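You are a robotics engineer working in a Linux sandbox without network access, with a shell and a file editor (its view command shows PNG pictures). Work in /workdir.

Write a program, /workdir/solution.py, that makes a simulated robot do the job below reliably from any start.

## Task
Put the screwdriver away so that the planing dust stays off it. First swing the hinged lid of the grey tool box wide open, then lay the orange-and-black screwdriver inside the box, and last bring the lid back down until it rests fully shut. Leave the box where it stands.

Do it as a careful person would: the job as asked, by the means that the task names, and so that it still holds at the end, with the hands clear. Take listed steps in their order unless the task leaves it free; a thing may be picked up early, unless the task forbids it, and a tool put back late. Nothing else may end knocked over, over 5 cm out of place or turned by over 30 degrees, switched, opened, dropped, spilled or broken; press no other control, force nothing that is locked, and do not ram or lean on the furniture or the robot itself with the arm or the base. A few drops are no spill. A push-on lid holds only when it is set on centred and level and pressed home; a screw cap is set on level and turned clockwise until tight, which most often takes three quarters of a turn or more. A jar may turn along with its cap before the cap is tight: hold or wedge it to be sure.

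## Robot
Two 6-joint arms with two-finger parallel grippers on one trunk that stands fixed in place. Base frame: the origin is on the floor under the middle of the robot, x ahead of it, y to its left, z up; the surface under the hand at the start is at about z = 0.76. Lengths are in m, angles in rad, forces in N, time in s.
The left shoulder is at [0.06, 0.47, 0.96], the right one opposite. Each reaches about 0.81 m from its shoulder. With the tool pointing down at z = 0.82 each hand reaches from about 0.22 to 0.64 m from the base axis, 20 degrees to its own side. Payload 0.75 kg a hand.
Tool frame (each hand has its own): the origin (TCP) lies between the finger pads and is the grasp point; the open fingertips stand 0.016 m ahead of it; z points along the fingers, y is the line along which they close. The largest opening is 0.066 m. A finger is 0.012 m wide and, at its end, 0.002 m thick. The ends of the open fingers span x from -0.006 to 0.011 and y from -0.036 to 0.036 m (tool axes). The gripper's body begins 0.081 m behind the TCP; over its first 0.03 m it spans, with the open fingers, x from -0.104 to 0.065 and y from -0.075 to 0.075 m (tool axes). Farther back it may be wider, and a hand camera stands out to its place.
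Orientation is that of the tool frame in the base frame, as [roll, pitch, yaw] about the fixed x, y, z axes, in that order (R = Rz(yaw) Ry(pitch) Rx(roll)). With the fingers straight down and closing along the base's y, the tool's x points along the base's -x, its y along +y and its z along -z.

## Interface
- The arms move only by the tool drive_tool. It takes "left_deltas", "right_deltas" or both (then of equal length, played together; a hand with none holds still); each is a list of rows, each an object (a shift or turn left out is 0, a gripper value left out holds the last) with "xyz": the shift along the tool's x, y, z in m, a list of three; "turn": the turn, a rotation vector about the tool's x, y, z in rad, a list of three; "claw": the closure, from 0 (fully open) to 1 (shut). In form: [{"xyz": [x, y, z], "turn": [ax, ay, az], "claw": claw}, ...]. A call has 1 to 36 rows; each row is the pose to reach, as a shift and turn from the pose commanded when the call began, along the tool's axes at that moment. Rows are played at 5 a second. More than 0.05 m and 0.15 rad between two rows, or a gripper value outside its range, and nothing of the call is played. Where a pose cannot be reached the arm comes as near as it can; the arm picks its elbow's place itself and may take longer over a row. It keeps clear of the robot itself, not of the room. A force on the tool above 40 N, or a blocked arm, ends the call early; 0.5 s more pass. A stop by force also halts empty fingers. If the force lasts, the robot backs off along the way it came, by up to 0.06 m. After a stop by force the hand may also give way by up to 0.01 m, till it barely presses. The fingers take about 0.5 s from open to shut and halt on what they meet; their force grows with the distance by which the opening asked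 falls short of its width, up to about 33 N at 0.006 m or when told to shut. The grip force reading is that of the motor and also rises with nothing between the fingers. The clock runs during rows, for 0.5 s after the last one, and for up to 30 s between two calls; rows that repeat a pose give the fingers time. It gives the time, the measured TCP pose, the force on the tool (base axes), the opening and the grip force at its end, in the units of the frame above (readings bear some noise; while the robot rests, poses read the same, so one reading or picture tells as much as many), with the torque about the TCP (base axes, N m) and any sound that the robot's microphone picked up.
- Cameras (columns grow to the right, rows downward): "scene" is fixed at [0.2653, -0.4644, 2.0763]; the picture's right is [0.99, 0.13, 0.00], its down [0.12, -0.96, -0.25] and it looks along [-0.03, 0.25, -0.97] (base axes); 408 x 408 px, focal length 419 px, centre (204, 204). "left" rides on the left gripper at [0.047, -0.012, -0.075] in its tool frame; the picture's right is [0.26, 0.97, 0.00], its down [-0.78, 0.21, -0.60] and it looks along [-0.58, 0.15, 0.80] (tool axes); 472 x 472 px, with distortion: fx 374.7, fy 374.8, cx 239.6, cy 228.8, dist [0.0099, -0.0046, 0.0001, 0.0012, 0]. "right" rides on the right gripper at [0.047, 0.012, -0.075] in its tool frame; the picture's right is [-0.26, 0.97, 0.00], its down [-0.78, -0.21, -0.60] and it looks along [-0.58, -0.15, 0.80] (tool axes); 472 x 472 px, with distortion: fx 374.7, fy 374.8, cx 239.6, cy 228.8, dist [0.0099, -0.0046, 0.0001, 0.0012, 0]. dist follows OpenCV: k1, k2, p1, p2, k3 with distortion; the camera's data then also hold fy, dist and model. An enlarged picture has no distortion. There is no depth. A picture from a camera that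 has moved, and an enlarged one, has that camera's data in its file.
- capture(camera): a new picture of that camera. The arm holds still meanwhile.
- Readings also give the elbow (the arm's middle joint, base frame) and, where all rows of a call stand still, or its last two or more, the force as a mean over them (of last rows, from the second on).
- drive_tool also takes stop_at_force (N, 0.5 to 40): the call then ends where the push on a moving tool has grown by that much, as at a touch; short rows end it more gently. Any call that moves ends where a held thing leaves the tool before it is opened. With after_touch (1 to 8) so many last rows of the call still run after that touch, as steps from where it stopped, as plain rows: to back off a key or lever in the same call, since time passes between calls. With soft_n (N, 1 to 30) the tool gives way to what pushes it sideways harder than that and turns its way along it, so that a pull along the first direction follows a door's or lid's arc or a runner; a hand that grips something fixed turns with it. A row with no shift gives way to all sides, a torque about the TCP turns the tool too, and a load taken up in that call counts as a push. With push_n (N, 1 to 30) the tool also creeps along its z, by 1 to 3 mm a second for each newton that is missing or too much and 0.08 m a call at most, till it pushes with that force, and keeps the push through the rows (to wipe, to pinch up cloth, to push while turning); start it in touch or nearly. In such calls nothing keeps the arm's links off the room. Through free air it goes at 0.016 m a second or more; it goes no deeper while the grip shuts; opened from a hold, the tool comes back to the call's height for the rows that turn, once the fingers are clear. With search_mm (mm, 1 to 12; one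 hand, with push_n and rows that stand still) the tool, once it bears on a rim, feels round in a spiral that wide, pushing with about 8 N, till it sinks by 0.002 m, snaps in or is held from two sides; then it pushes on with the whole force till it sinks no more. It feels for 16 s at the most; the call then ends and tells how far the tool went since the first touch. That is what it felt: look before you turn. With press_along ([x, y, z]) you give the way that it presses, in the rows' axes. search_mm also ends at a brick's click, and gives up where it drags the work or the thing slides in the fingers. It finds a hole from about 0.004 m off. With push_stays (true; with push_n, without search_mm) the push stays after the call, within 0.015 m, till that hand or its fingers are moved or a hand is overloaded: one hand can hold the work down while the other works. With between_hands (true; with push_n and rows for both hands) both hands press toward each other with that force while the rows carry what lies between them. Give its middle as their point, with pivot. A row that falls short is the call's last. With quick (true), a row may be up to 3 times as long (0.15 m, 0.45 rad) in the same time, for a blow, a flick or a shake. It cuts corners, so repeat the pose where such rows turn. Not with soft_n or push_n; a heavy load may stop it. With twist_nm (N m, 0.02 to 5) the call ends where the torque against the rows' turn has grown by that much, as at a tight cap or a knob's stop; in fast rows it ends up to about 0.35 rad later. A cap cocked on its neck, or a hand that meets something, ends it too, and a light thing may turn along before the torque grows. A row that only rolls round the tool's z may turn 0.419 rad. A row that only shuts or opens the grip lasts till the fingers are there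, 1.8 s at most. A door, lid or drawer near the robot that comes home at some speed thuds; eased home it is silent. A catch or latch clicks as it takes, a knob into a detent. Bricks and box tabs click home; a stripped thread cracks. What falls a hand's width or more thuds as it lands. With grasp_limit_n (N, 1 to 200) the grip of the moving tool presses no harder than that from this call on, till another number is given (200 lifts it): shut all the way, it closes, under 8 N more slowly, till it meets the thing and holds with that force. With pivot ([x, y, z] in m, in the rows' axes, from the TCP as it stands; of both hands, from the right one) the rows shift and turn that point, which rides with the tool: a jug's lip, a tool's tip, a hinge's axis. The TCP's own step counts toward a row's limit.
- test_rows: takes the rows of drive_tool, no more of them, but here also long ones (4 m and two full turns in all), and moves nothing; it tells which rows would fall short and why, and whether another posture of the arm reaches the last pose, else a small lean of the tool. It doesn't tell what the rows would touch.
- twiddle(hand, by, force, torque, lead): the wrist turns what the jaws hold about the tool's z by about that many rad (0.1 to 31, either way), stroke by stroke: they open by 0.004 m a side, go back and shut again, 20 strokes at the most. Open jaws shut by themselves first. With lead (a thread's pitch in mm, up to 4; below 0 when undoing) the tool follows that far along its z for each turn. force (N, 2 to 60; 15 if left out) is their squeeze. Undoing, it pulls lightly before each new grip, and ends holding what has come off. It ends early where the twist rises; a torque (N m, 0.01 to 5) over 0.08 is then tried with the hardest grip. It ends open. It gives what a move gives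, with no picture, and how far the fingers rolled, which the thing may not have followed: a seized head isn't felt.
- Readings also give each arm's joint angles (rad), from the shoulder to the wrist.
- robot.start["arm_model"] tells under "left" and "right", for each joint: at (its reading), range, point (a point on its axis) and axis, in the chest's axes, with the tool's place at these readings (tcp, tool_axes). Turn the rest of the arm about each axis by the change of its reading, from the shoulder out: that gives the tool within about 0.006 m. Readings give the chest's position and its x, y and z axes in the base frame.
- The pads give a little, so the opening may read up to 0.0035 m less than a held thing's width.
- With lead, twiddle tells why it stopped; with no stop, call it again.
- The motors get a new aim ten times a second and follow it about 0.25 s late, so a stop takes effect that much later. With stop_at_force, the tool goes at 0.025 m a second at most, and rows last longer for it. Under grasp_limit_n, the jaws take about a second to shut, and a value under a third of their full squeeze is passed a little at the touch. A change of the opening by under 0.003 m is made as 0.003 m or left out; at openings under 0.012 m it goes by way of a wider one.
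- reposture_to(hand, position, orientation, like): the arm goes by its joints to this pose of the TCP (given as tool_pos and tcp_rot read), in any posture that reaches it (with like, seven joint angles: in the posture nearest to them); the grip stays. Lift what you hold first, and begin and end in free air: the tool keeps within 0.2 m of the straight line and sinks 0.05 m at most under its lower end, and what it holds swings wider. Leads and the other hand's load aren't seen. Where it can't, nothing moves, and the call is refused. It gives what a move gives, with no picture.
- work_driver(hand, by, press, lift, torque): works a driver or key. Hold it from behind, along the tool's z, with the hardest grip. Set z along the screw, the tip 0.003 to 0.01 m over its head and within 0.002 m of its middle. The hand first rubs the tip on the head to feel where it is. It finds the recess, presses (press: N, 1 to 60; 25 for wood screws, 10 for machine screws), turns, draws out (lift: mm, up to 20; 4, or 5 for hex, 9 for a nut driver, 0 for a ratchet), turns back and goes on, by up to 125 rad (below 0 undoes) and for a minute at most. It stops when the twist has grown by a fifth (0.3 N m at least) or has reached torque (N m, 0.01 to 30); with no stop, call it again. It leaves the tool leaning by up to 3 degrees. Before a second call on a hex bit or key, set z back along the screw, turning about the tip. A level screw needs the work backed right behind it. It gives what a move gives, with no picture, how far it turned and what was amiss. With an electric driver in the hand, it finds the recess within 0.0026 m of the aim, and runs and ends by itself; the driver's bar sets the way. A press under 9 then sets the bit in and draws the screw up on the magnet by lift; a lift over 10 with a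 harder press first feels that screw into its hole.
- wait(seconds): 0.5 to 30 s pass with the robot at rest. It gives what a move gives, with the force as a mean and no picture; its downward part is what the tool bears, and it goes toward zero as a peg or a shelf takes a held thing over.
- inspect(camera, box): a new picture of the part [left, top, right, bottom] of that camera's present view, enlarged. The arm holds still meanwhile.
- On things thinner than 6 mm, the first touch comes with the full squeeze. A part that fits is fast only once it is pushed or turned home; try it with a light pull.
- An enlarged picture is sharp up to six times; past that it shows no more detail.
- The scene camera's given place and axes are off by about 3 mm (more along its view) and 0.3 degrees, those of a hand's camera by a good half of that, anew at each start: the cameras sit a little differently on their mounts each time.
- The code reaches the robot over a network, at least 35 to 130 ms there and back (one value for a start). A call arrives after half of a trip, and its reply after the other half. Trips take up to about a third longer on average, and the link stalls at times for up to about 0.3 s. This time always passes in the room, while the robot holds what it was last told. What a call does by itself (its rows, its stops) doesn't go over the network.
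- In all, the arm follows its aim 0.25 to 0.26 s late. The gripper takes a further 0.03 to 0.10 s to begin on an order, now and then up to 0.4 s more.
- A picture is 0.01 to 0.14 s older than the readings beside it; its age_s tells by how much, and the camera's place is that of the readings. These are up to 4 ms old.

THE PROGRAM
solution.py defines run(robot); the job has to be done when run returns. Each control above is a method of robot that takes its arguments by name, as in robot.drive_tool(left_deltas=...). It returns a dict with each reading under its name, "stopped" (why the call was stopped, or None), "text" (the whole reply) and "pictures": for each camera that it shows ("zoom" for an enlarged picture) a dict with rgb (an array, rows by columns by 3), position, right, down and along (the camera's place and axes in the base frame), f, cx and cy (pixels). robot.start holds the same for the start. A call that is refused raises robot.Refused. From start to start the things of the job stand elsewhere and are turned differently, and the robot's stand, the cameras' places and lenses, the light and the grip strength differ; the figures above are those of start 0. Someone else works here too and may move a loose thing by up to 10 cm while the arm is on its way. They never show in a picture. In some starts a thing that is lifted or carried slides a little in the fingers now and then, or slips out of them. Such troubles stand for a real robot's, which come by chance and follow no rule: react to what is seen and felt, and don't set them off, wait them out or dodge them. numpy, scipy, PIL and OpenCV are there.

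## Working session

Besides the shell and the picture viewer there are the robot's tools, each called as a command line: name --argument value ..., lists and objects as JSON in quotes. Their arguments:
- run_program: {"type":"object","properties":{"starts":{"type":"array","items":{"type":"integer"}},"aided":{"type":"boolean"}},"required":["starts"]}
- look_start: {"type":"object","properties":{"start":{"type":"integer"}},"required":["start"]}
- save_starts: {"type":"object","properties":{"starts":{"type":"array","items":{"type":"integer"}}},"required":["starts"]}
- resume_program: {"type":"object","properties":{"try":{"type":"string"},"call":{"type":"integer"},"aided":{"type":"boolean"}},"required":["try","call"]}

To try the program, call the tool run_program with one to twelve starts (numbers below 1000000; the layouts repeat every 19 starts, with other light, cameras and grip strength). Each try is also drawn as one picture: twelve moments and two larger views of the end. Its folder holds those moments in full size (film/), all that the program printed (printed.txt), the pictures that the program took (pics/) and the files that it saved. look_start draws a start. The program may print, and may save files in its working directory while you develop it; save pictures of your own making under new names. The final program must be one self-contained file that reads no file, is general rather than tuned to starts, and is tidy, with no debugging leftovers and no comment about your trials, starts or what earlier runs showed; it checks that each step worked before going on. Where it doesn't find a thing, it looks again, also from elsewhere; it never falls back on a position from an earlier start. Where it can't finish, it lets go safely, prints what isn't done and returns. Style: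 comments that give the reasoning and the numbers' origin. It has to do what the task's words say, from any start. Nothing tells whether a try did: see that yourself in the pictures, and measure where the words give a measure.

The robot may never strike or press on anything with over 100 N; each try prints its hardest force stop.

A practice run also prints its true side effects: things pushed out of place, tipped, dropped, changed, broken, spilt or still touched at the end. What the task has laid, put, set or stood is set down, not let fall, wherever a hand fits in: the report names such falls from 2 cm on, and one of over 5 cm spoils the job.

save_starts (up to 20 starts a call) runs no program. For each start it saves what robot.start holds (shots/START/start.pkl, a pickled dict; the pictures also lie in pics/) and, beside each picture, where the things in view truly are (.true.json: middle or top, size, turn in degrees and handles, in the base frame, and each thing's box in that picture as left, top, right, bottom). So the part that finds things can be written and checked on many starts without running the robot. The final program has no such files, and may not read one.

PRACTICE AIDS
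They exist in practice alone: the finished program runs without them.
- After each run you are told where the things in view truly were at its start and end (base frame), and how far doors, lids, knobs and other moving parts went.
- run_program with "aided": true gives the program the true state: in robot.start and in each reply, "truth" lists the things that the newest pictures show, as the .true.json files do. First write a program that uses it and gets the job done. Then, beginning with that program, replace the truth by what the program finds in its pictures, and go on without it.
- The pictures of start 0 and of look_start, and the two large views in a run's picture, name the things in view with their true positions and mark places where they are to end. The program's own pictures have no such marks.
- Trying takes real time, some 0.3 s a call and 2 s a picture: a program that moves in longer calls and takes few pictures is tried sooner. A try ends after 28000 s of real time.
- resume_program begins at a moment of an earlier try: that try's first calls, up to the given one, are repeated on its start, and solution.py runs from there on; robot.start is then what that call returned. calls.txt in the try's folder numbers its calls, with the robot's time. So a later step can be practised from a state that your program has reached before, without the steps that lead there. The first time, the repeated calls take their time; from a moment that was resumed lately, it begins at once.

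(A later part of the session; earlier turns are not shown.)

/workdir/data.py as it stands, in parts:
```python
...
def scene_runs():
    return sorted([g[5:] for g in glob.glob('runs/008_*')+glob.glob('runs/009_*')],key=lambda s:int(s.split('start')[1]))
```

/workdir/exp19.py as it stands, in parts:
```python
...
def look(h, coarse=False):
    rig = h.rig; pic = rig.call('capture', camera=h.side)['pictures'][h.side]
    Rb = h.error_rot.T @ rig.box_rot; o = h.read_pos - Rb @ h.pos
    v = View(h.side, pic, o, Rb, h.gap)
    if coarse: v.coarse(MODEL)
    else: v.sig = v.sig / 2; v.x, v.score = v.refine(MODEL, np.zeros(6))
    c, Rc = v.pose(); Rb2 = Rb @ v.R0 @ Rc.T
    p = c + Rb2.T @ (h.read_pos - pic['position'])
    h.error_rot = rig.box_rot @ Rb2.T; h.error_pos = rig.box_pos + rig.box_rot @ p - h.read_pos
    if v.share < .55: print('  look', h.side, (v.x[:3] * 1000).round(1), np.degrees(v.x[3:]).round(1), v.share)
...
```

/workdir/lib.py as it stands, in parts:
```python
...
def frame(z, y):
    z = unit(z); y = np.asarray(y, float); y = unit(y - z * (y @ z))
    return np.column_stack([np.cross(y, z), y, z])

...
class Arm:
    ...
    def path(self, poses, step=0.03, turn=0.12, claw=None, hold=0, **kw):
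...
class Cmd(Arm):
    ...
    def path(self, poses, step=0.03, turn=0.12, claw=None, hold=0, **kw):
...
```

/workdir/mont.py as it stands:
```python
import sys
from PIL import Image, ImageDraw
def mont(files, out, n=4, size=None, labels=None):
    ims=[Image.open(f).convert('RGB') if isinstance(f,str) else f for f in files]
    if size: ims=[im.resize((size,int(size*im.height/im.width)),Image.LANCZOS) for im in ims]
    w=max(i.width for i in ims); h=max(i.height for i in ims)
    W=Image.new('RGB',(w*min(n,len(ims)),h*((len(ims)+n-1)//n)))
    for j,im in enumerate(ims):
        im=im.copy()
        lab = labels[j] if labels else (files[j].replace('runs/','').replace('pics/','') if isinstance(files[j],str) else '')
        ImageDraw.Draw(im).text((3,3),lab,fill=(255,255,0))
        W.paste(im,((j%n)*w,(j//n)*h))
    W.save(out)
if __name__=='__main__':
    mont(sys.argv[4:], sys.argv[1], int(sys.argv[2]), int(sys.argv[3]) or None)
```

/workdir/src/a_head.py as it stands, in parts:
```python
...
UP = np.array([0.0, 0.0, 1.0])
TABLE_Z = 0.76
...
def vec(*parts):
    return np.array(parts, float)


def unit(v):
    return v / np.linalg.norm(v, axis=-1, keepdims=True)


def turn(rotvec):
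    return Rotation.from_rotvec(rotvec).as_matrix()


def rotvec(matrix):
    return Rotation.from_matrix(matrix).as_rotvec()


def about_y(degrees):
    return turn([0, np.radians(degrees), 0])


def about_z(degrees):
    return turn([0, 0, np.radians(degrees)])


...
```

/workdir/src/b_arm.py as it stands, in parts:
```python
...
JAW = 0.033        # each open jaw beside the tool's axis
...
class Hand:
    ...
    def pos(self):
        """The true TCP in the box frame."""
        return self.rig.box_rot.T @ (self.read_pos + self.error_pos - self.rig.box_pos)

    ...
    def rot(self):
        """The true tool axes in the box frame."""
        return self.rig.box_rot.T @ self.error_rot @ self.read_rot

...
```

```bash
cd /workdir && cat > src/c_box.py <<'E'
# ---------------------------------------------------------------- seeing the box

# The box frame has its origin on the table under the box's middle, x toward the hinge, y to the
# robot's left. All sizes of the box are measured from pictures of it.
HALF_WIDTH, HALF_LENGTH = 0.1038, 0.2
FLOOR_Z, RIM_Z, LID_Z = 0.003, 0.124, 0.179
HINGE = vec(0.106, 0, RIM_Z)
WIDE_OPEN = 105    # degrees, at the hinge's stop


def on_lid(point, degrees):
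    """Where a point of the shut lid is when the lid stands open by that angle."""
    return HINGE + (point - HINGE) @ about_y(degrees).T


class BoxEdges:
    """Points, 4 mm apart, on the straight edges that the box shows in a picture."""

    def __init__(self):
        self.rows = []
        wide, long, front = HALF_WIDTH, HALF_LENGTH, (-1, 0, 0)
        for y, z, weight in ((0.0922, 0.128, 2), (0.1322, 0.128, 2)):    # latch plates on the lid
            self.add(True, (-0.1083, y, z), (-0.1083, y, 0.1417), front, weight)
        self.add(True, (-0.1083, 0.095, 0.1437), (-0.1083, 0.129, 0.1437), front)
        for y in (0.0894, 0.1352):                                       # and on the body
            self.add(False, (-0.1078, y, 0.096), (-0.1078, y, 0.114), front, 2)
        self.add(False, (-0.1078, 0.092, 0.0938), (-0.1078, 0.132, 0.0938), front)
        for y, z in ((0.156, 0.105), (0.1443, 0.105), (0.1314, 0.085), (0.1194, 0.085)):    # ribs
            self.add(False, (-0.1047, y, 0.015), (-0.1055, y, z), front, 0.4, facing=0.4)
        self.add(False, (-0.1057, 0.146, 0.1067), (-0.1057, 0.154, 0.1067), front, facing=0.4)
        # The tab, a rounded bar that is lighter than the lid.
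        self.add(True, (-0.1056, 0.002, 0.1295), (-0.1056, 0.027, 0.1295), (-0.5, 0, -1), 1.5,
                 radius=0.0042, lighter=(0.5, 0, 1), facing=0.2)
        self.add(True, (-wide, 0.002, 0.1337), (-wide, 0.027, 0.1337), (-1, 0, 1),
                 lighter=(-1, 0, -1), facing=0.7)
        self.add(True, (-0.1056, 0.0306, 0.128), (-0.1056, 0.0306, 0.131), (-0.5, 1, 0), 2,
                 radius=0.0042, lighter=(0, -1, 0), facing=0.6)
        # The lid's rim, lighter than what lies under it.
        for near, far in ((0.04, 0.08), (0.145, 0.18)):
            self.add(True, (-wide, near, RIM_Z), (-wide, far, RIM_Z), front, 1.5, lighter=UP)
        self.add(True, (-0.08, long, RIM_Z), (0.08, long, RIM_Z), (0, 1, 0), lighter=UP)
        # The body's foot, darker than the table.
        self.add(False, (-0.0976, 0.002, FLOOR_Z), (-0.0976, 0.11, FLOOR_Z), front, 0.5, lighter=-UP)
        self.add(False, (-0.08, 0.1941, FLOOR_Z), (0.08, 0.1941, FLOOR_Z), (0, 1, 0), 0.5, lighter=-UP)
        for y in (0.0998, 0.1806):                                       # panels on the lid
            self.add(True, (-0.054, y, 0.1811), (0.054, y, 0.1811), UP, facing=0.15)
        self.add(True, (-0.075, 0.1851, 0.1658), (0.075, 0.1851, 0.1658), (0, 1, 1), radius=0.0132)
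        for side in (-1, 1):
            self.add(True, (side * 0.065, 0.11, 0.1811), (side * 0.065, 0.17, 0.1811), UP, facing=0.15)
            self.add(True, (side * 0.0889, 0.002, 0.1658), (side * 0.0889, 0.175, 0.1658),
                     (side, 0, 1), 0.7, radius=0.0132)
            self.add(True, (side * 0.0894, 0.1856, 0.128), (side * 0.0877, 0.1839, 0.165),
                     (side, 1, 0), radius=0.0144)
            self.add(False, (side * 0.0832, 0.1797, 0.01), (side * 0.0894, 0.1856, 0.118),
                     (side, 1, 0), 0.7, radius=0.0144)
        # Rims that show only while the lid is off them.
        first_rim = len(self.rows)
        for side in (-1, 1):
            self.add(False, (side * 0.103, 0.002, 0.123), (side * 0.103, 0.18, 0.123), UP, 0.7, facing=-1)
        self.add(False, (-0.085, 0.199, 0.123), (0.085, 0.199, 0.123), UP, facing=-1)
        self.add(True, (-0.103, 0.002, RIM_Z), (-0.103, 0.18, RIM_Z), (1, 0, 0), 0.7, facing=-0.12)
        self.add(True, (-0.085, 0.199, RIM_Z), (0.085, 0.199, RIM_Z), (0, -1, 0), facing=-0.12)
        (self.lid, self.points, self.along, self.outward, self.lighter, self.weight, self.radius,
         self.facing) = (np.array(column) for column in zip(*self.rows))
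        self.rim = np.arange(len(self.rows)) >= first_rim

    def add(self, lid, begin, end, outward, weight=1.0, radius=0.0, lighter=(0, 0, 0), facing=None):
        """An edge of the box's left half, and its mirror image. A sharp edge shows when `outward`
        points at the camera by more than the cosine `facing`. A rounded one is given by its axis
        and shows as an outline, where that lies so near to `outward`."""
        begin, end = vec(*begin), vec(*end)
        facing = facing or (0.72 if radius else 0.12)
        for mirror in (vec(1, 1, 1), vec(1, -1, 1)):
            for point in np.linspace(begin, end, max(2, int(np.linalg.norm(end - begin) / 0.004))):
                self.rows.append((lid, point * mirror, unit(end - begin) * mirror,
                                  unit(vec(*outward)) * mirror, lighter * mirror, weight, radius, facing))

    def seen_from(self, eye, degrees):
        """Index, place, direction and lighter side of the points that show from `eye`."""
        swing = about_y(degrees)
        points = np.where(self.lid[:, None], on_lid(self.points, degrees), self.points)
        along, outward, lighter = (np.where(self.lid[:, None], v @ swing.T, v)
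                                   for v in (self.along, self.outward, self.lighter))
        sight = eye - points
        square = sight - along * np.sum(sight * along, 1, keepdims=True)
        sine = np.minimum(self.radius / np.linalg.norm(square, axis=1), 0.9)[:, None]
        aside = unit(np.cross(along, square))
        aside *= np.sign(np.sum(aside * outward, 1, keepdims=True))
        normal = aside * np.sqrt(1 - sine ** 2) + unit(square) * sine
        points = points + normal * self.radius[:, None]
        shows = np.sum(np.where(self.radius[:, None] > 0, normal, unit(sight)) * outward, 1) > self.facing
        if degrees < 1.5:
            shows &= ~self.rim
        shows &= ~self.walled_off(eye, points, 0.008, RIM_Z)
        shows &= ~self.walled_off(on_lid(eye, -degrees), on_lid(points, -degrees), LID_Z - 0.005, RIM_Z)
        index = np.flatnonzero(shows)
        return index, points[index], along[index], lighter[index]

    @staticmethod
    def walled_off(eye, points, closed_z, open_z):
        """Which points lie behind a wall of the shell that is closed at one height and open at the
        other. The shell is taken some millimetres too small, so that it spares its own edges."""
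        corners = np.array([[-0.096, -0.192, closed_z], [0.096, 0.192, open_z]])
        cuts = (corners[:, None] - eye) / (points - eye + 1e-12)
        enter, leave = cuts.min(0).max(1), cuts.max(0).min(1)
        mouth = cuts[1, :, 2]
        return (enter < leave) & (leave > 0) & (((enter < 1) & (enter != mouth))
                                                | ((leave < 1) & (leave != mouth)))


BOX_EDGES = BoxEdges()


class Photo:
    """A picture without its lens distortion, and the camera's pose in the base frame."""

    def __init__(self, picture):
        self.focal = vec(picture["f"], picture.get("fy", picture["f"]))
        self.centre = vec(picture["cx"], picture["cy"]) - 0.5
        self.rgb = picture["rgb"]
        if "dist" in picture:
            lens = np.r_[np.c_[np.diag(self.focal), self.centre], [[0, 0, 1]]]
            self.rgb = cv2.undistort(self.rgb, lens, np.array(picture["dist"]))
        self.pos = np.array(picture["position"])
        self.rot = Rotation.from_matrix(
            np.column_stack([picture["right"], picture["down"], picture["along"]])).as_matrix()

    def pixels(self, local):
        """Columns and rows of points that are given in the camera's axes."""
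        return self.centre + self.focal * local[..., :2] / np.maximum(local[..., 2:], 1e-3)

    def rays(self, pixels):
        """Directions of sight in the base frame, each of length 1 along the camera's axis."""
        flat = (pixels - self.centre) / self.focal
        return np.concatenate([flat, np.ones_like(flat[..., :1])], -1) @ self.rot.T


def finger_mask(hand):
    """Where the open or nearly open fingers stand in their own camera's picture."""
    inward = (2 * JAW - hand.gap) * 2000    # px; each jaw moves 4 px a millimetre
    near = [(0, 92), (120 + inward, 92 + inward / 3), (124 + inward, 140 + inward / 3),
            (0, 320 + 4 * inward)]
    far = [(342 - inward, 195), (356 - inward, 155), (480, 207), (480, 472), (390 - 2 * inward, 472)]
    mask = np.zeros((472, 480), np.uint8)
    cv2.fillPoly(mask, [np.int32(near), np.int32(far)], 1)
    mask = cv2.dilate(mask, np.ones((13, 13)))
    return (mask if hand.side == "left" else mask[:, ::-1])[:, :472] > 0


class BoxFit:
    """Fits the box's edges to those of a picture.

    The state has seven numbers: the camera's shift and its turn about `pivot`, both in the box
    frame and counted from the believed pose, and the lid's angle in degrees. `spread` tells how far
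    each may be off, and keeps the fit in place where the picture leaves it open."""

    def __init__(self, photo, box_pos, box_rot, pivot, spread, hidden=False):
        self.photo, self.pivot, self.spread = photo, pivot, spread
        self.eye, self.axes = box_rot.T @ (photo.pos - box_pos), box_rot.T @ photo.rot
        self.hidden = np.pad(np.zeros(np.subtract(photo.rgb.shape[:2], 8), bool), 4,
                             constant_values=True) | hidden
        # In the logarithm an edge is as strong in the shade as in the sun.
        shade = np.log(photo.rgb.mean(2, dtype=np.float32) + 15)
        self.slopes = {blur: np.dstack([ndimage.gaussian_filter(shade, blur, order)
                                        for order in ((0, 1), (1, 0))])
                       * np.float32(blur ** 0.5) * ~self.hidden[..., None] for blur in (1.2, 2.5)}

    def camera(self, state):
        spin = turn(state[3:6])
        return self.pivot + spin @ (self.eye - self.pivot) + state[:3], spin @ self.axes

    def edges(self, state):
        """The edge points as this state shows them: pixels, normals (toward the lighter side where
        that is known), whether it is known, weights, and how the pixels move with the state."""
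        eye, axes = self.camera(state)
        index, points, along, lighter = BOX_EDGES.seen_from(eye, state[6])
        local = (points - eye) @ axes
        pixels = self.photo.pixels(local)
        keep = (local[:, 2] > 0.03) & (np.abs(pixels - self.photo.centre).max(1) < 330)
        index, points, along, lighter, local, pixels = (
            v[keep] for v in (index, points, along, lighter, local, pixels))

        def drift(motion):
            return (self.photo.pixels(local + 1e-5 * motion @ axes) - pixels) / 1e-5

        tangent = drift(along)
        normal = unit(tangent + 1e-9) @ [[0, 1], [-1, 0]]
        normal[np.sum(drift(lighter) * normal, 1) < 0] *= -1
        weight = BOX_EDGES.weight[index] * np.clip(np.linalg.norm(tangent, axis=1) / 2000, 0.15, 1.5)
        swing = np.cross([0, np.radians(1), 0], points - HINGE) * BOX_EDGES.lid[index, None]
        motions = [*-np.eye(3), *(np.cross(points - self.pivot - state[:3], axis) for axis in np.eye(3)),
                   swing]
        return pixels, normal, lighter.any(1), weight, np.stack([drift(m) for m in motions], -1)

    def match(self, state, reach, blur):
        """For each point in view the offset, within `reach` px along its normal, of the picture's
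        edge and that edge's clearness from 0 to 1; then the weights and the Jacobian."""
        pixels, normal, sided, weight, moves = self.edges(state)
        column, row = np.clip(pixels, 0, np.subtract(self.hidden.shape[::-1], 1)).astype(int).T
        pixels, normal, sided, weight, moves = (v[~self.hidden[row, column]]
                                                for v in (pixels, normal, sided, weight, moves))
        tangent, offsets = normal @ [[0, -1], [1, 0]], np.linspace(-reach, reach, 17)
        probes = pixels[:, None] + normal[:, None] * offsets[:, None]
        slope = np.zeros(probes.shape)
        for slide in (-3, 0, 3) if len(probes) else ():
            slope += cv2.remap(self.slopes[blur], np.float32(probes + slide * tangent[:, None]), None,
                               cv2.INTER_LINEAR) / 3
        across = np.sum(slope * normal[:, None], 2)
        strength = np.where(sided[:, None], across, np.abs(across))
        strength = np.maximum(strength - np.abs(np.sum(slope * tangent[:, None], 2)), 0)
        best = np.argmax(strength * np.exp(-0.7 * (offsets / reach) ** 2), 1)
        strength = strength[np.arange(len(best)), best]
        clear = strength / (strength + 0.015) * (best > 0) * (best < 16)
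        return offsets[best], clear, weight, np.einsum("pi,pij->pj", normal, moves)

    def refine(self, state, believed, reach=14):
        """The fit next to `state`, as (score, share of the edges found, state)."""
        for reach in np.minimum((14, 9, 6, 4, 3, 3), reach):
            offset, clear, weight, jacobian = self.match(state, reach, 2.5 if reach > 4 else 1.2)
            step = np.zeros(7)
            for _ in range(4):
                trust = weight * (2 * clear / reach) ** 2 / (1 + (3 * (offset - jacobian @ step) / reach) ** 2)
                step = np.linalg.solve(jacobian.T @ (jacobian * trust[:, None]) + np.diag(self.spread ** -2),
                                       jacobian.T @ (trust * offset) - (state - believed) / self.spread ** 2)
            state = state + step
        offset, clear, weight, _ = self.match(state, 3, 1.2)
        found = weight @ (clear * np.exp(-0.5 * (offset / 1.5) ** 2))
        # Texture alone gives a point about 0.15; ten points' worth of doubt spoils a fit on scraps.
        score = found - 0.15 * weight.sum() - 0.5 * np.sum(((state - believed) / self.spread) ** 2)
        return score, found / (weight.sum() + 5), state

    def search(self, starts, believed, cell):
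        """The best fit around any of these states. Each is first slid over the picture, by up to 14
        cells of `cell` px, on maps of the edges that run in each of 24 directions."""
        maps = []
        for angle in np.arange(24) * np.pi / 12:
            across, lengthwise = np.moveaxis(self.slopes[2.5 if cell > 2 else 1.2] @ about_z(np.degrees(angle))[:2, :2], 2, 0)
            strength = np.maximum(across - 1.5 * np.abs(lengthwise), 0)
            clear = cv2.dilate(strength / (strength + 0.02), np.ones((2 * cell + 1, 2 * cell + 1)))
            maps.append(np.pad(np.where(self.hidden, 0.15, clear)[::cell, ::cell], 30, constant_values=0.15))
        maps = np.float32(maps)
        maps = np.concatenate([0.85 * np.maximum(maps, np.roll(maps, 12, 0)), maps]) - 0.15
        slides, rated = np.arange(-14, 15, 2), []
        for state in starts:
            pixels, normal, sided, weight, moves = self.edges(state)
            way = np.rint(np.arctan2(normal[:, 1], normal[:, 0]) * 12 / np.pi).astype(int) % 24 + 24 * sided
            column, row = np.clip(np.rint(pixels / cell).astype(int) + 30, 14, maps.shape[1] - 15).T
            scores = np.tensordot(weight, maps[way[:, None, None], row[:, None, None] + slides[:, None],
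                                               column[:, None, None] + slides], 1)
            slide = slides[list(np.unravel_index(scores.argmax(), scores.shape))][::-1] * cell
            gain = np.tensordot(weight, moves[..., :3], 1) / (weight.sum() + 1e-9) * self.spread[:3]
            state = state + np.r_[np.linalg.pinv(gain) @ slide * self.spread[:3], 0, 0, 0, 0]
            rated.append((scores.max() - 0.5 * np.sum(((state - believed) / self.spread) ** 2), state))
        rated.sort(key=lambda entry: -entry[0])
        return max((self.refine(state, believed, 5 * cell) for _, state in rated[:25]), key=lambda fit: fit[0])


E
cat > dev.py <<'E'
import pickle, glob, sys, time, types
exec(''.join(open(f'/workdir/src/{n}.py').read() for n in ('a_head','b_arm','c_box')))
import os
for n in ('d_driver','e_job'):
    if os.path.exists(f'/workdir/src/{n}.py'): exec(open(f'/workdir/src/{n}.py').read())
from PIL import Image
from mont import mont
np.set_printoptions(precision=3, suppress=True, linewidth=220)
def load(run): return pickle.load(open(f'/workdir/runs/{run}/log.pkl','rb'))
def scene_runs(): return sorted([g[5:] for g in glob.glob('runs/008_*')+glob.glob('runs/009_*')],key=lambda s:int(s.split('start')[1]))
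LAY=pickle.load(open('/workdir/layouts.pkl','rb'))
def tr(r,name):
    for t in r.get('truth') or []:
        if t['name']==name: return t
def draw(fit,state,k=1.0):
    im=cv2.resize((255*(fit.photo.rgb/255.)**.6).astype('uint8'),None,fx=k,fy=k)
    px=fit.edges(state)[0]; c,r=np.clip(px,0,np.subtract(fit.hidden.shape[::-1],1)).astype(int).T; px=px[~fit.hidden[r,c]]
    off,cl,w,_=fit.match(state,3,1.2)
    for u,o in zip(px,cl*np.exp(-.5*(off/1.5)**2)): cv2.circle(im,tuple(int(round(a)) for a in (u+.5)*k-.5),1,(0,255,0) if o>.25 else (255,0,0),-1)
    return Image.fromarray(im)
E
cat > /tmp/t.py <<'E'
import sys; sys.path.insert(0,'/workdir')
from dev import *
ims=[]
for k,run in enumerate(scene_runs()):
    L=load(run); pic=[e[2]['pictures']['scene'] for e in L if 'scene' in e[2].get('pictures',{})][-1]
    if len(sys.argv)>1: pic=L[0][2]['pictures']['scene']
    t=time.time(); ph=Photo(pic); o=vec(.37,.05,TABLE_Z); R=np.eye(3)
    fit=BoxFit(ph,o,R,np.zeros(3),vec(.3,.3,.003,.002,.002,1,.01))
    starts=[np.r_[-about_z(a)@[x,y,0],0,0,np.radians(a),0] for x in (-.1,0,.1) for y in np.arange(-.3,.31,.1) for a in range(-32,33,4)]
    sc,sh,x=fit.search(starts,np.zeros(7),2)
    R2=R@turn(x[3:6]).T; o2=o-R2@x[:3]
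    print(k,round(sc,1),round(sh,2),(o2-LAY[k][0])*1000,np.degrees(rotvec(R2@LAY[k][1].T)),round(time.time()-t,1)); ims.append(draw(fit,x))
mont(ims,'view/a.png',5,320,labels=[str(i) for i in range(19)])
E
python3 /tmp/t.py; python3 /tmp/t.py 1
```

```text
0 46.1 0.73 [-1.162 -6.5   -0.448] [-0.001 -0.     0.632] 1.2
1 43.9 0.7 [-1.702 -2.595 -0.937] [-0.006 -0.     0.693] 1.1
2 48.6 0.74 [-5.983 -2.396  0.001] [0.002 0.005 0.452] 1.1
3 53.1 0.7 [ 1.87   2.43  -0.139] [ 0.003 -0.004 -0.178] 1.1
4 50.3 0.74 [-9.404 -5.892 -3.116] [-0.019 -0.006  0.46 ] 1.0
5 45.1 0.65 [13.673  1.895 -0.002] [ 0.001 -0.002 -0.351] 1.2
6 48.4 0.69 [ 1.04   2.031 -1.151] [ 0.006 -0.004 -0.586] 1.2
7 45.5 0.66 [-0.439 -5.268  0.2  ] [-0.003 -0.002 -0.143] 1.2
8 53.7 0.71 [-2.054  1.116 -1.256] [ 0.007 -0.005  0.358] 1.2
9 60.5 0.73 [-0.823  5.426  0.095] [ 0.001 -0.003 -0.426] 1.1
10 58.9 0.74 [-9.166  7.879 -1.013] [-0.001 -0.005  0.076] 1.2
11 66.0 0.77 [ 0.224 -5.954 -0.364] [ 0.001  0.009 -0.446] 1.1
12 58.6 0.78 [-3.224 -1.939 -1.401] [-0.002 -0.005 -0.11 ] 1.2
13 65.4 0.77 [ 4.258  1.529 -0.981] [ 0.001 -0.007  0.168] 1.2
14 42.0 0.75 [-0.299 -2.011 -0.429] [-0.     0.003  0.066] 1.0
15 51.7 0.7 [ 2.193 -3.25  -1.689] [-0.007 -0.005  0.512] 1.1
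16 74.2 0.8 [-5.962  1.399 -0.51 ] [ 0.003 -0.005  0.13 ] 1.2
17 70.7 0.74 [-4.473  1.174 -2.432] [0.019 0.004 0.506] 1.2
18 53.3 0.71 [-7.98   3.145 -1.32 ] [ 0.002 -0.002 -0.027] 1.2
0 31.3 0.54 [-1.144 -7.411 -0.019] [ 0.    -0.     0.604] 1.2
1 37.9 0.62 [-2.413 -2.106 -0.655] [-0.002  0.002  0.987] 1.0
2 48.2 0.74 [-5.966 -2.398 -0.014] [0.002 0.005 0.41 ] 1.0
3 53.0 0.7 [ 1.923  2.439 -0.143] [ 0.003 -0.005 -0.148] 1.2
4 43.0 0.65 [-9.593 -5.45  -2.534] [-0.012 -0.006  0.342] 1.2
5 45.3 0.65 [13.737  1.916  0.004] [ 0.001 -0.002 -0.348] 1.3
6 48.5 0.69 [ 1.026  2.035 -1.153] [ 0.006 -0.004 -0.575] 1.2
7 45.7 0.67 [-0.411 -5.171  0.2  ] [-0.003 -0.002 -0.11 ] 1.1
8 53.9 0.71 [-2.146  1.167 -1.179] [ 0.006 -0.006  0.338] 1.2
9 57.4 0.7 [-0.906  5.341  0.264] [ 0.002 -0.003 -0.471] 1.4
10 49.1 0.64 [-8.917  7.793 -0.763] [ 0.002 -0.003 -0.089] 1.4
11 64.8 0.76 [ 0.28  -6.013 -0.158] [ 0.001  0.009 -0.43 ] 1.1
12 58.3 0.77 [-3.209 -1.941 -1.295] [-0.001 -0.005 -0.111] 1.2
13 58.1 0.7 [ 4.293  1.7   -1.128] [-0.001 -0.008  0.074] 1.3
14 36.7 0.67 [-0.54  -2.535  0.366] [ 0.002  0.002 -0.062] 1.2
15 47.9 0.65 [ 1.753 -2.542 -0.946] [ 0.001 -0.002  0.842] 1.4
16 67.2 0.74 [-5.972  1.357 -0.39 ] [ 0.002 -0.004  0.135] 1.4
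17 71.9 0.75 [-4.381  1.216 -2.338] [0.02  0.002 0.558] 1.4
18 51.5 0.69 [-8.48   2.403 -0.822] [ 0.002 -0.002 -0.301] 1.4
```

```bash
cd /workdir && cat > /tmp/t.py <<'E'
import sys; sys.path.insert(0,'/workdir')
from dev import *
ims=[];labs=[]
for run in ('030_start6','029_start1'):
  L=load(run); lid=0
  for i,(c,kw,r,st) in enumerate(L):
    t_=tr(r,'tool box lid'); lid=t_['now'] if t_ else lid
    if c!='capture' or kw['camera']=='scene': continue
    side=kw['camera']; gap=r[side+'_finger_gap']
    if gap<.05: continue
    ph=Photo(r['pictures'][side]); o,R=st['box']; tcp=np.array(r[side+'_tool_pos'])
    h=types.SimpleNamespace(side=side,gap=gap); t=time.time()
    ep,er=st[side][:2]; Rb=er.T@R; p=R.T@(tcp+ep-o); ob=tcp-Rb@p
    fit=BoxFit(ph,ob,Rb,p,vec(*[.009]*3,*[.06]*3,4 if lid>1 else .3),finger_mask(h)); b=np.r_[np.zeros(6),lid]
    starts=[np.r_[fit.axes[:,2]*dz,fit.axes@np.radians([bx,by,a]),lid] for a in np.arange(-10,10.1,2.5) for bx in (-6,-2,2,6) for by in (-6,-2,2,6) for dz in (-.012,0,.012)]
    sc,sh,x=fit.search(starts,b,3)
    nx=L[i+1][3][side] if i+1<len(L) else st[side]
    print(run,i,side,'lid',lid,round(x[6],1),round(sc,1),round(sh,2),x[:3]*1000,np.degrees(x[3:6]).round(1),'old',R.T@(nx[0]-ep)*1000,round(time.time()-t,1)); ims.append(draw(fit,x)); labs.append(f'{run} {i}')
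mont(ims[:20],'view/a.png',5,340,labels=labs)
E
python3 /tmp/t.py
```

```text
Traceback (most recent call last):
  File "/tmp/t.py", line 9, in <module>
    side=kw['camera']; gap=r[side+'_finger_gap']
                           ~^^^^^^^^^^^^^^^^^^^^
KeyError: 'right_finger_gap'
```

View /workdir/view/a.png

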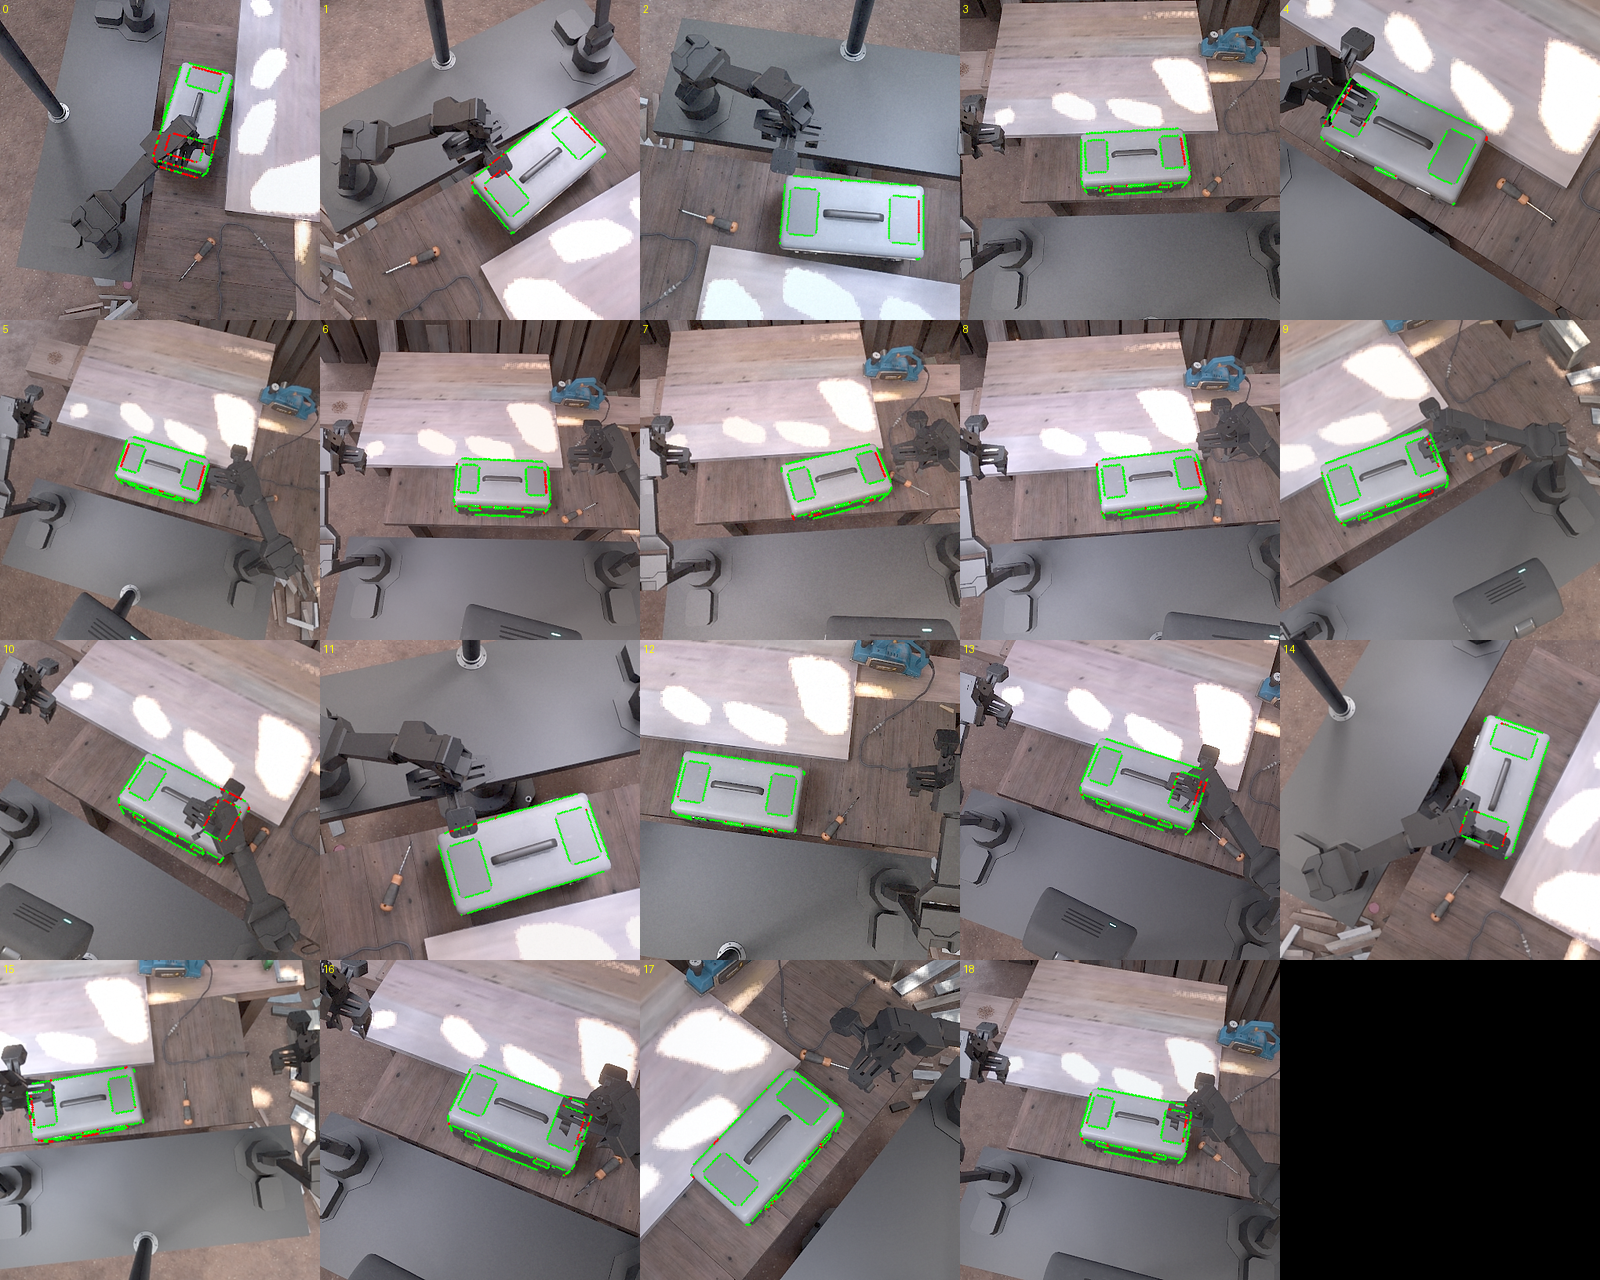

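```bash
cd /workdir && cat >> dev.py <<'E'
def walk(run):
    """yields (i, control, kw, merged readings, state, next state)"""
    L=load(run); R={}; T={}
    for i,(c,kw,r,st) in enumerate(L):
        R.update(r)
        for t in r.get('truth') or []: T[t['name']]=t
        yield i,c,kw,dict(R,truth=list(T.values())),st,(L[i+1][3] if i+1<len(L) else st)
E
python3 - <<'E'
s=open('/tmp/t.py').read()
s=s.replace("L=load(run); lid=0\n  for i,(c,kw,r,st) in enumerate(L):","lid=0\n  for i,c,kw,r,st,nx in walk(run):").replace("nx=L[i+1][3][side] if i+1<len(L) else st[side]","nx=nx[side]")
open('/tmp/t.py','w').write(s)
E
python3 /tmp/t.py
```

```text
030_start6 4 right lid -0.0 -0.0 55.2 0.79 [-3.702  1.389  8.217] [2.1 0.4 2.1] old [-3.657  1.415  8.24 ] 1.1
030_start6 7 left lid -0.0 0.3 96.1 0.78 [-0.589  7.242 -0.51 ] [3.5 3.  2.4] old [ 0.085  6.447 -3.001] 1.1
030_start6 9 left lid -0.0 0.3 94.4 0.75 [ 3.025  3.802 -0.03 ] [-0.6  0.7 -0.1] old [ 5.347  1.633 -2.648] 1.2
030_start6 11 left lid -0.0 -0.0 69.1 0.68 [ 3.1   -0.728 -1.405] [-0.5  0.1 -0.7] old [ 3.095 -0.72  -1.366] 1.0
030_start6 13 right lid -0.0 -0.1 49.1 0.66 [10.831  0.968  0.288] [0.5 0.  1.5] old [1.23  0.216 1.089] 1.0
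030_start6 16 left lid -0.0 -0.0 103.2 0.73 [-2.109  0.274  0.841] [ 0.1 -0.4  0.5] old [-2.106  0.218  0.998] 1.0
030_start6 18 left lid -0.0 -0.2 91.7 0.71 [ 0.078  0.274 -1.43 ] [-0.1 -1.7 -0.5] old [ 0.082  0.323 -0.603] 1.0
030_start6 40 left lid 26.7 26.7 95.3 0.83 [12.946  9.08   0.809] [-1.4 -2.6  1. ] old [0. 0. 0.] 1.4
030_start6 43 left lid 26.8 26.0 12.7 0.64 [7.477 0.    4.514] [-0.8 -3.1  1. ] old [0. 0. 0.] 0.9
030_start6 58 left lid 105.0 104.7 62.9 0.63 [12.086 10.454  6.063] [-1.1 -1.   1. ] old [0. 0. 0.] 1.3
030_start6 59 right lid 105.0 105.3 75.4 0.65 [-10.592   6.282   0.314] [-0.1  0.3 -0.9] old [0. 0. 0.] 1.4
029_start1 4 right lid -0.0 -0.0 58.4 0.71 [-21.413   2.053  -5.533] [-1.5 -3.2  4.3] old [-24.015   4.657  -6.753] 1.1
029_start1 7 left lid -0.0 -0.0 95.7 0.79 [-15.133  -0.696 -14.05 ] [-0.6  4.5 -0.6] old [-14.978  -0.768 -14.144] 1.1
029_start1 9 left lid -0.0 0.0 92.3 0.75 [0.232 2.157 0.065] [-0.   0.1  0.2] old [ 0.576  2.04  -0.331] 1.1
029_start1 11 left lid -0.0 -0.1 70.0 0.72 [ 1.904 -0.366 -1.52 ] [-0.3 -0.  -0.3] old [ 1.352  0.065 -0.882] 1.0
029_start1 13 right lid -0.0 -0.0 45.2 0.69 [ 2.679 -1.317  1.189] [-0.5  0.3  1. ] old [ 1.259 -1.206  1.169] 1.0
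029_start1 16 left lid -0.0 -0.1 110.8 0.76 [-1.001  0.186  0.094] [ 0.  -0.1  0.4] old [-0.971  0.193  0.348] 1.0
029_start1 18 left lid -0.0 -0.1 96.9 0.72 [-0.148  0.002 -0.406] [-0.1 -0.8 -0.2] old [-0.056  0.076 -0.007] 1.0
029_start1 41 left lid 44.4 43.8 70.1 0.79 [ 3.968  9.623 -2.642] [ 1.3  0.6 -3. ] old [0. 0. 0.] 1.0
029_start1 45 left lid 44.4 43.7 79.7 0.79 [ 3.378  7.064 -2.898] [ 1.1  0.6 -3.2] old [0. 0. 0.] 1.0
029_start1 47 left lid 44.4 42.4 55.4 0.75 [12.975 -6.135  1.027] [ 3.1 -4.1 -6.5] old [0. 0. 0.] 1.0
029_start1 59 left lid 105.0 107.2 41.7 0.76 [-6.632  5.161  6.457] [-0.8  1.6 -1.6] old [0. 0. 0.] 0.9
029_start1 81 left lid 105.0 107.4 42.1 0.77 [-7.331  5.316  6.544] [-0.8  1.9 -1.4] old [0. 0. 0.] 0.9
029_start1 83 left lid 105.0 99.8 60.3 0.8 [8.648 0.    5.266] [-0.7 -0.6  0.2] old [0. 0. 0.] 0.9
029_start1 85 left lid 105.0 101.8 29.0 0.73 [4.981 0.    6.779] [-1.2  0.9 -0.6] old [0. 0. 0.] 0.9
029_start1 96 left lid 27.8 27.8 50.2 0.73 [-1.045 -2.463 -1.746] [ 0.6  1.1 -0.8] old [0. 0. 0.] 1.0
029_start1 101 left lid 7.6 7.8 47.0 0.79 [19.723  0.854 -0.172] [ 0.3  0.3 -4.4] old [0. 0. 0.] 1.0
029_start1 105 left lid 7.0 9.7 61.9 0.4 [-5.928  5.566 -3.014] [1.  1.7 7.7] old [0. 0. 0.] 1.2
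029_start1 115 left lid -0.0 -0.0 26.7 0.41 [23.899  1.11  -0.272] [1.7 0.5 6.2] old [0. 0. 0.] 1.1
```

View /workdir/view/a.png

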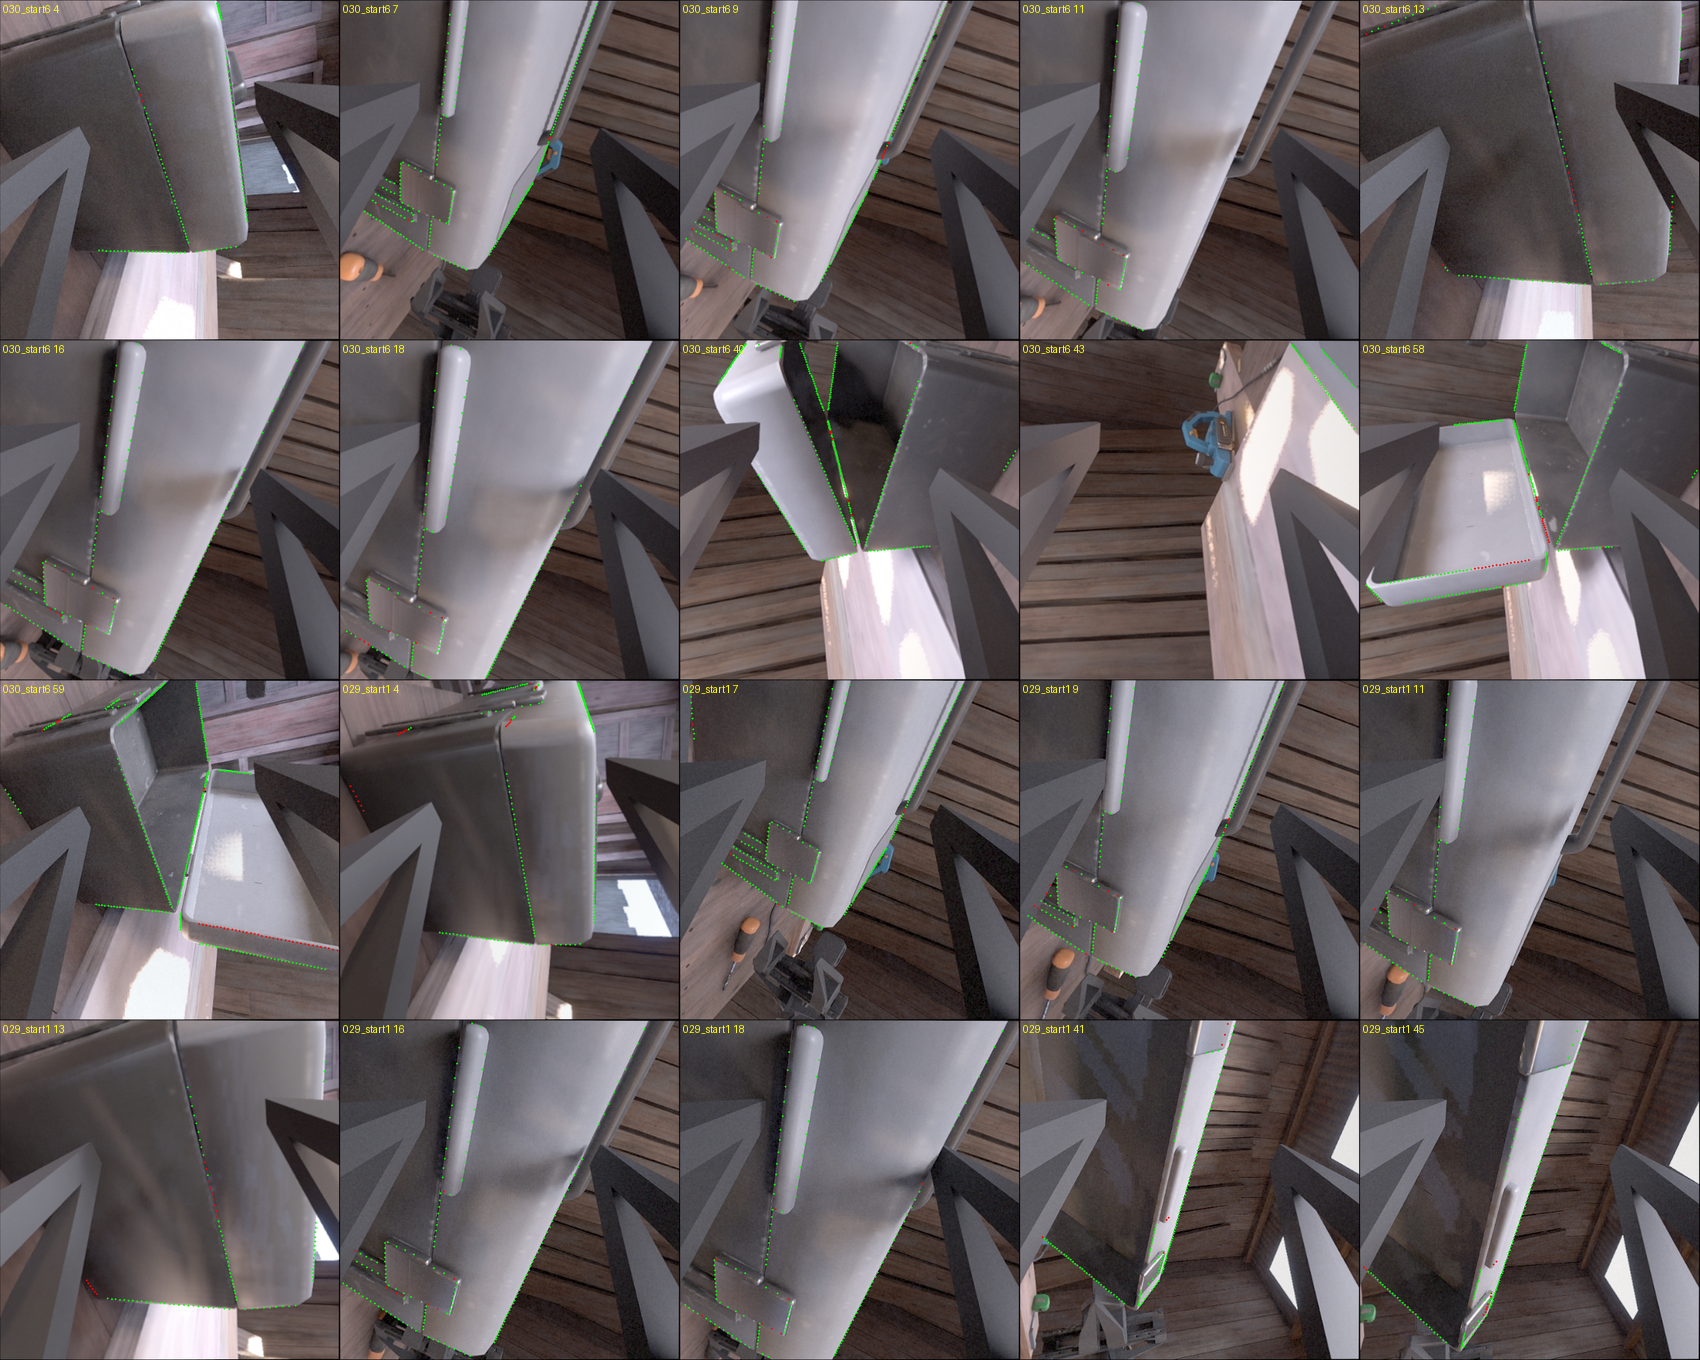

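```bash
cd /workdir && cat > /tmp/t.py <<'E'
import sys; sys.path.insert(0,'/workdir')
from dev import *
ims=[]; acc=[]
for k,run in enumerate(scene_runs()):
    L=load(run); pic=[e[2]['pictures']['zoom'] for e in L if 'zoom' in e[2].get('pictures',{})][-1]; ph=Photo(pic)
    rgb=ph.rgb.astype(float)+8; o=np.log(rgb[...,0]/rgb[...,2])
    m=ndimage.binary_opening(o>.75,iterations=2); lab,n=ndimage.label(m); ar=ndimage.sum(m,lab,range(1,n+1)); ids=np.argsort(-ar)[:2]+1
    P=[]
    for i in ids:
        c=np.array(ndimage.center_of_mass(ndimage.binary_fill_holes(lab==i)))[::-1]; r=ph.rays(c); P.append(ph.pos+r*(0.775-ph.pos[2])/r[2])
    s=LAY[k][2]; d=unit(np.array(s['centre'])-s['handles'][0])
    if (P[1]-P[0])@d<0: P=P[::-1]; ids=ids[::-1]
    u=unit(P[1]-P[0]); v=np.cross(UP,u); px=np.linalg.norm(P[0]-ph.pos)/ph.focal[0]
    print(k,'dist',np.linalg.norm(P[1]-P[0]).round(4),'areas mm2',(ar[ids-1]*px*px*1e6).round(0),'h',((np.array(s['handles'][0])-P[0])@np.c_[u,v]*1000).round(1),np.median(ph.rgb[lab==ids[0]],0),np.median(ph.rgb[~m],0),round(np.degrees(np.arccos(-ph.rot[2,2]))))
    A,B=np.meshgrid(np.arange(-.03,.22,.0004),np.arange(-.03,.03,.0004)); X=P[0]+A[...,None]*u+B[...,None]*v
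    uv=ph.pixels((X-ph.pos)@ph.rot).astype('float32'); acc.append(cv2.remap(ph.rgb,uv,None,cv2.INTER_CUBIC))
im=cv2.resize(np.clip(np.mean(acc,0)*1.5,0,255).astype('uint8'),None,fx=2.5,fy=2.5)
for x in range(0,250,10): cv2.line(im,(int(x*6.25),0),(int(x*6.25),20),(0,255,0)); cv2.putText(im,str(x-30),(int(x*6.25),35),0,.4,(0,255,0))
for y in range(0,60,5): cv2.line(im,(0,int(y*6.25)),(20,int(y*6.25)),(0,255,0)); cv2.putText(im,str(y-30),(25,int(y*6.25)),0,.4,(0,255,0))
Image.fromarray(im).save('view/a.png')
E
python3 /tmp/t.py
```

```text
0 dist 0.0859 areas mm2 [337. 329.] h [34.1 -3.1] [115.  64.  41.] [50. 39. 40.] 14
1 dist 0.0826 areas mm2 [424. 505.] h [36.4 -1.4] [149.  80.  50.] [62. 48. 47.] 17
2 dist 0.0922 areas mm2 [305.  44.] h [34.2  5.1] [142.  86.  56.] [59. 51. 54.] 15
3 dist 0.0821 areas mm2 [701. 462.] h [36.9 -2.4] [138.  73.  41.] [54. 42. 41.] 23
4 dist 0.0814 areas mm2 [449. 556.] h [32.1 10.5] [167.  92.  55.] [73. 58. 56.] 12
5 dist 0.0868 areas mm2 [431. 760.] h [46.4  9.9] [123.  67.  40.] [57. 45. 42.] 14
6 dist 0.0809 areas mm2 [785. 520.] h [38.1 -1.7] [145.  72.  41.] [57. 42. 40.] 26
7 dist 0.0808 areas mm2 [605. 720.] h [29.7 -3.2] [92. 44. 23.] [69. 51. 47.] 23
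8 dist 0.0826 areas mm2 [575. 475.] h [37.1 -1.2] [160.  87.  53.] [68. 54. 54.] 24
9 dist 0.081 areas mm2 [581. 533.] h [40.5  2.8] [137.  73.  42.] [56. 44. 41.] 19
10 dist 0.0855 areas mm2 [352. 773.] h [31.3  7.5] [126.  69.  42.] [64. 50. 48.] 22
11 dist 0.0828 areas mm2 [477. 570.] h [40.9 -6.3] [129.  69.  44.] [60. 46. 45.] 11
12 dist 0.0823 areas mm2 [407. 490.] h [36.2  3.6] [164.  91.  55.] [58. 49. 48.] 13
13 dist 0.0834 areas mm2 [355. 419.] h [34.8  4.6] [151.  81.  52.] [59. 47. 49.] 19
14 dist 0.0835 areas mm2 [364. 541.] h [41.3  0.5] [125.   67.5  42. ] [59. 45. 44.] 6
15 dist 0.0826 areas mm2 [392. 483.] h [33.7  3.3] [157.  88.  52.] [66. 54. 51.] 9
16 dist 0.0865 areas mm2 [349. 728.] h [36.5 -2.4] [135.  74.  48.] [58. 47. 48.] 22
17 dist 0.0823 areas mm2 [361. 492.] h [32.5  4. ] [129.  71.  43.] [57. 45. 44.] 18
18 dist 0.0816 areas mm2 [465. 586.] h [36.4 10.7] [107.  58.  35.] [55. 44. 44.] 23
```

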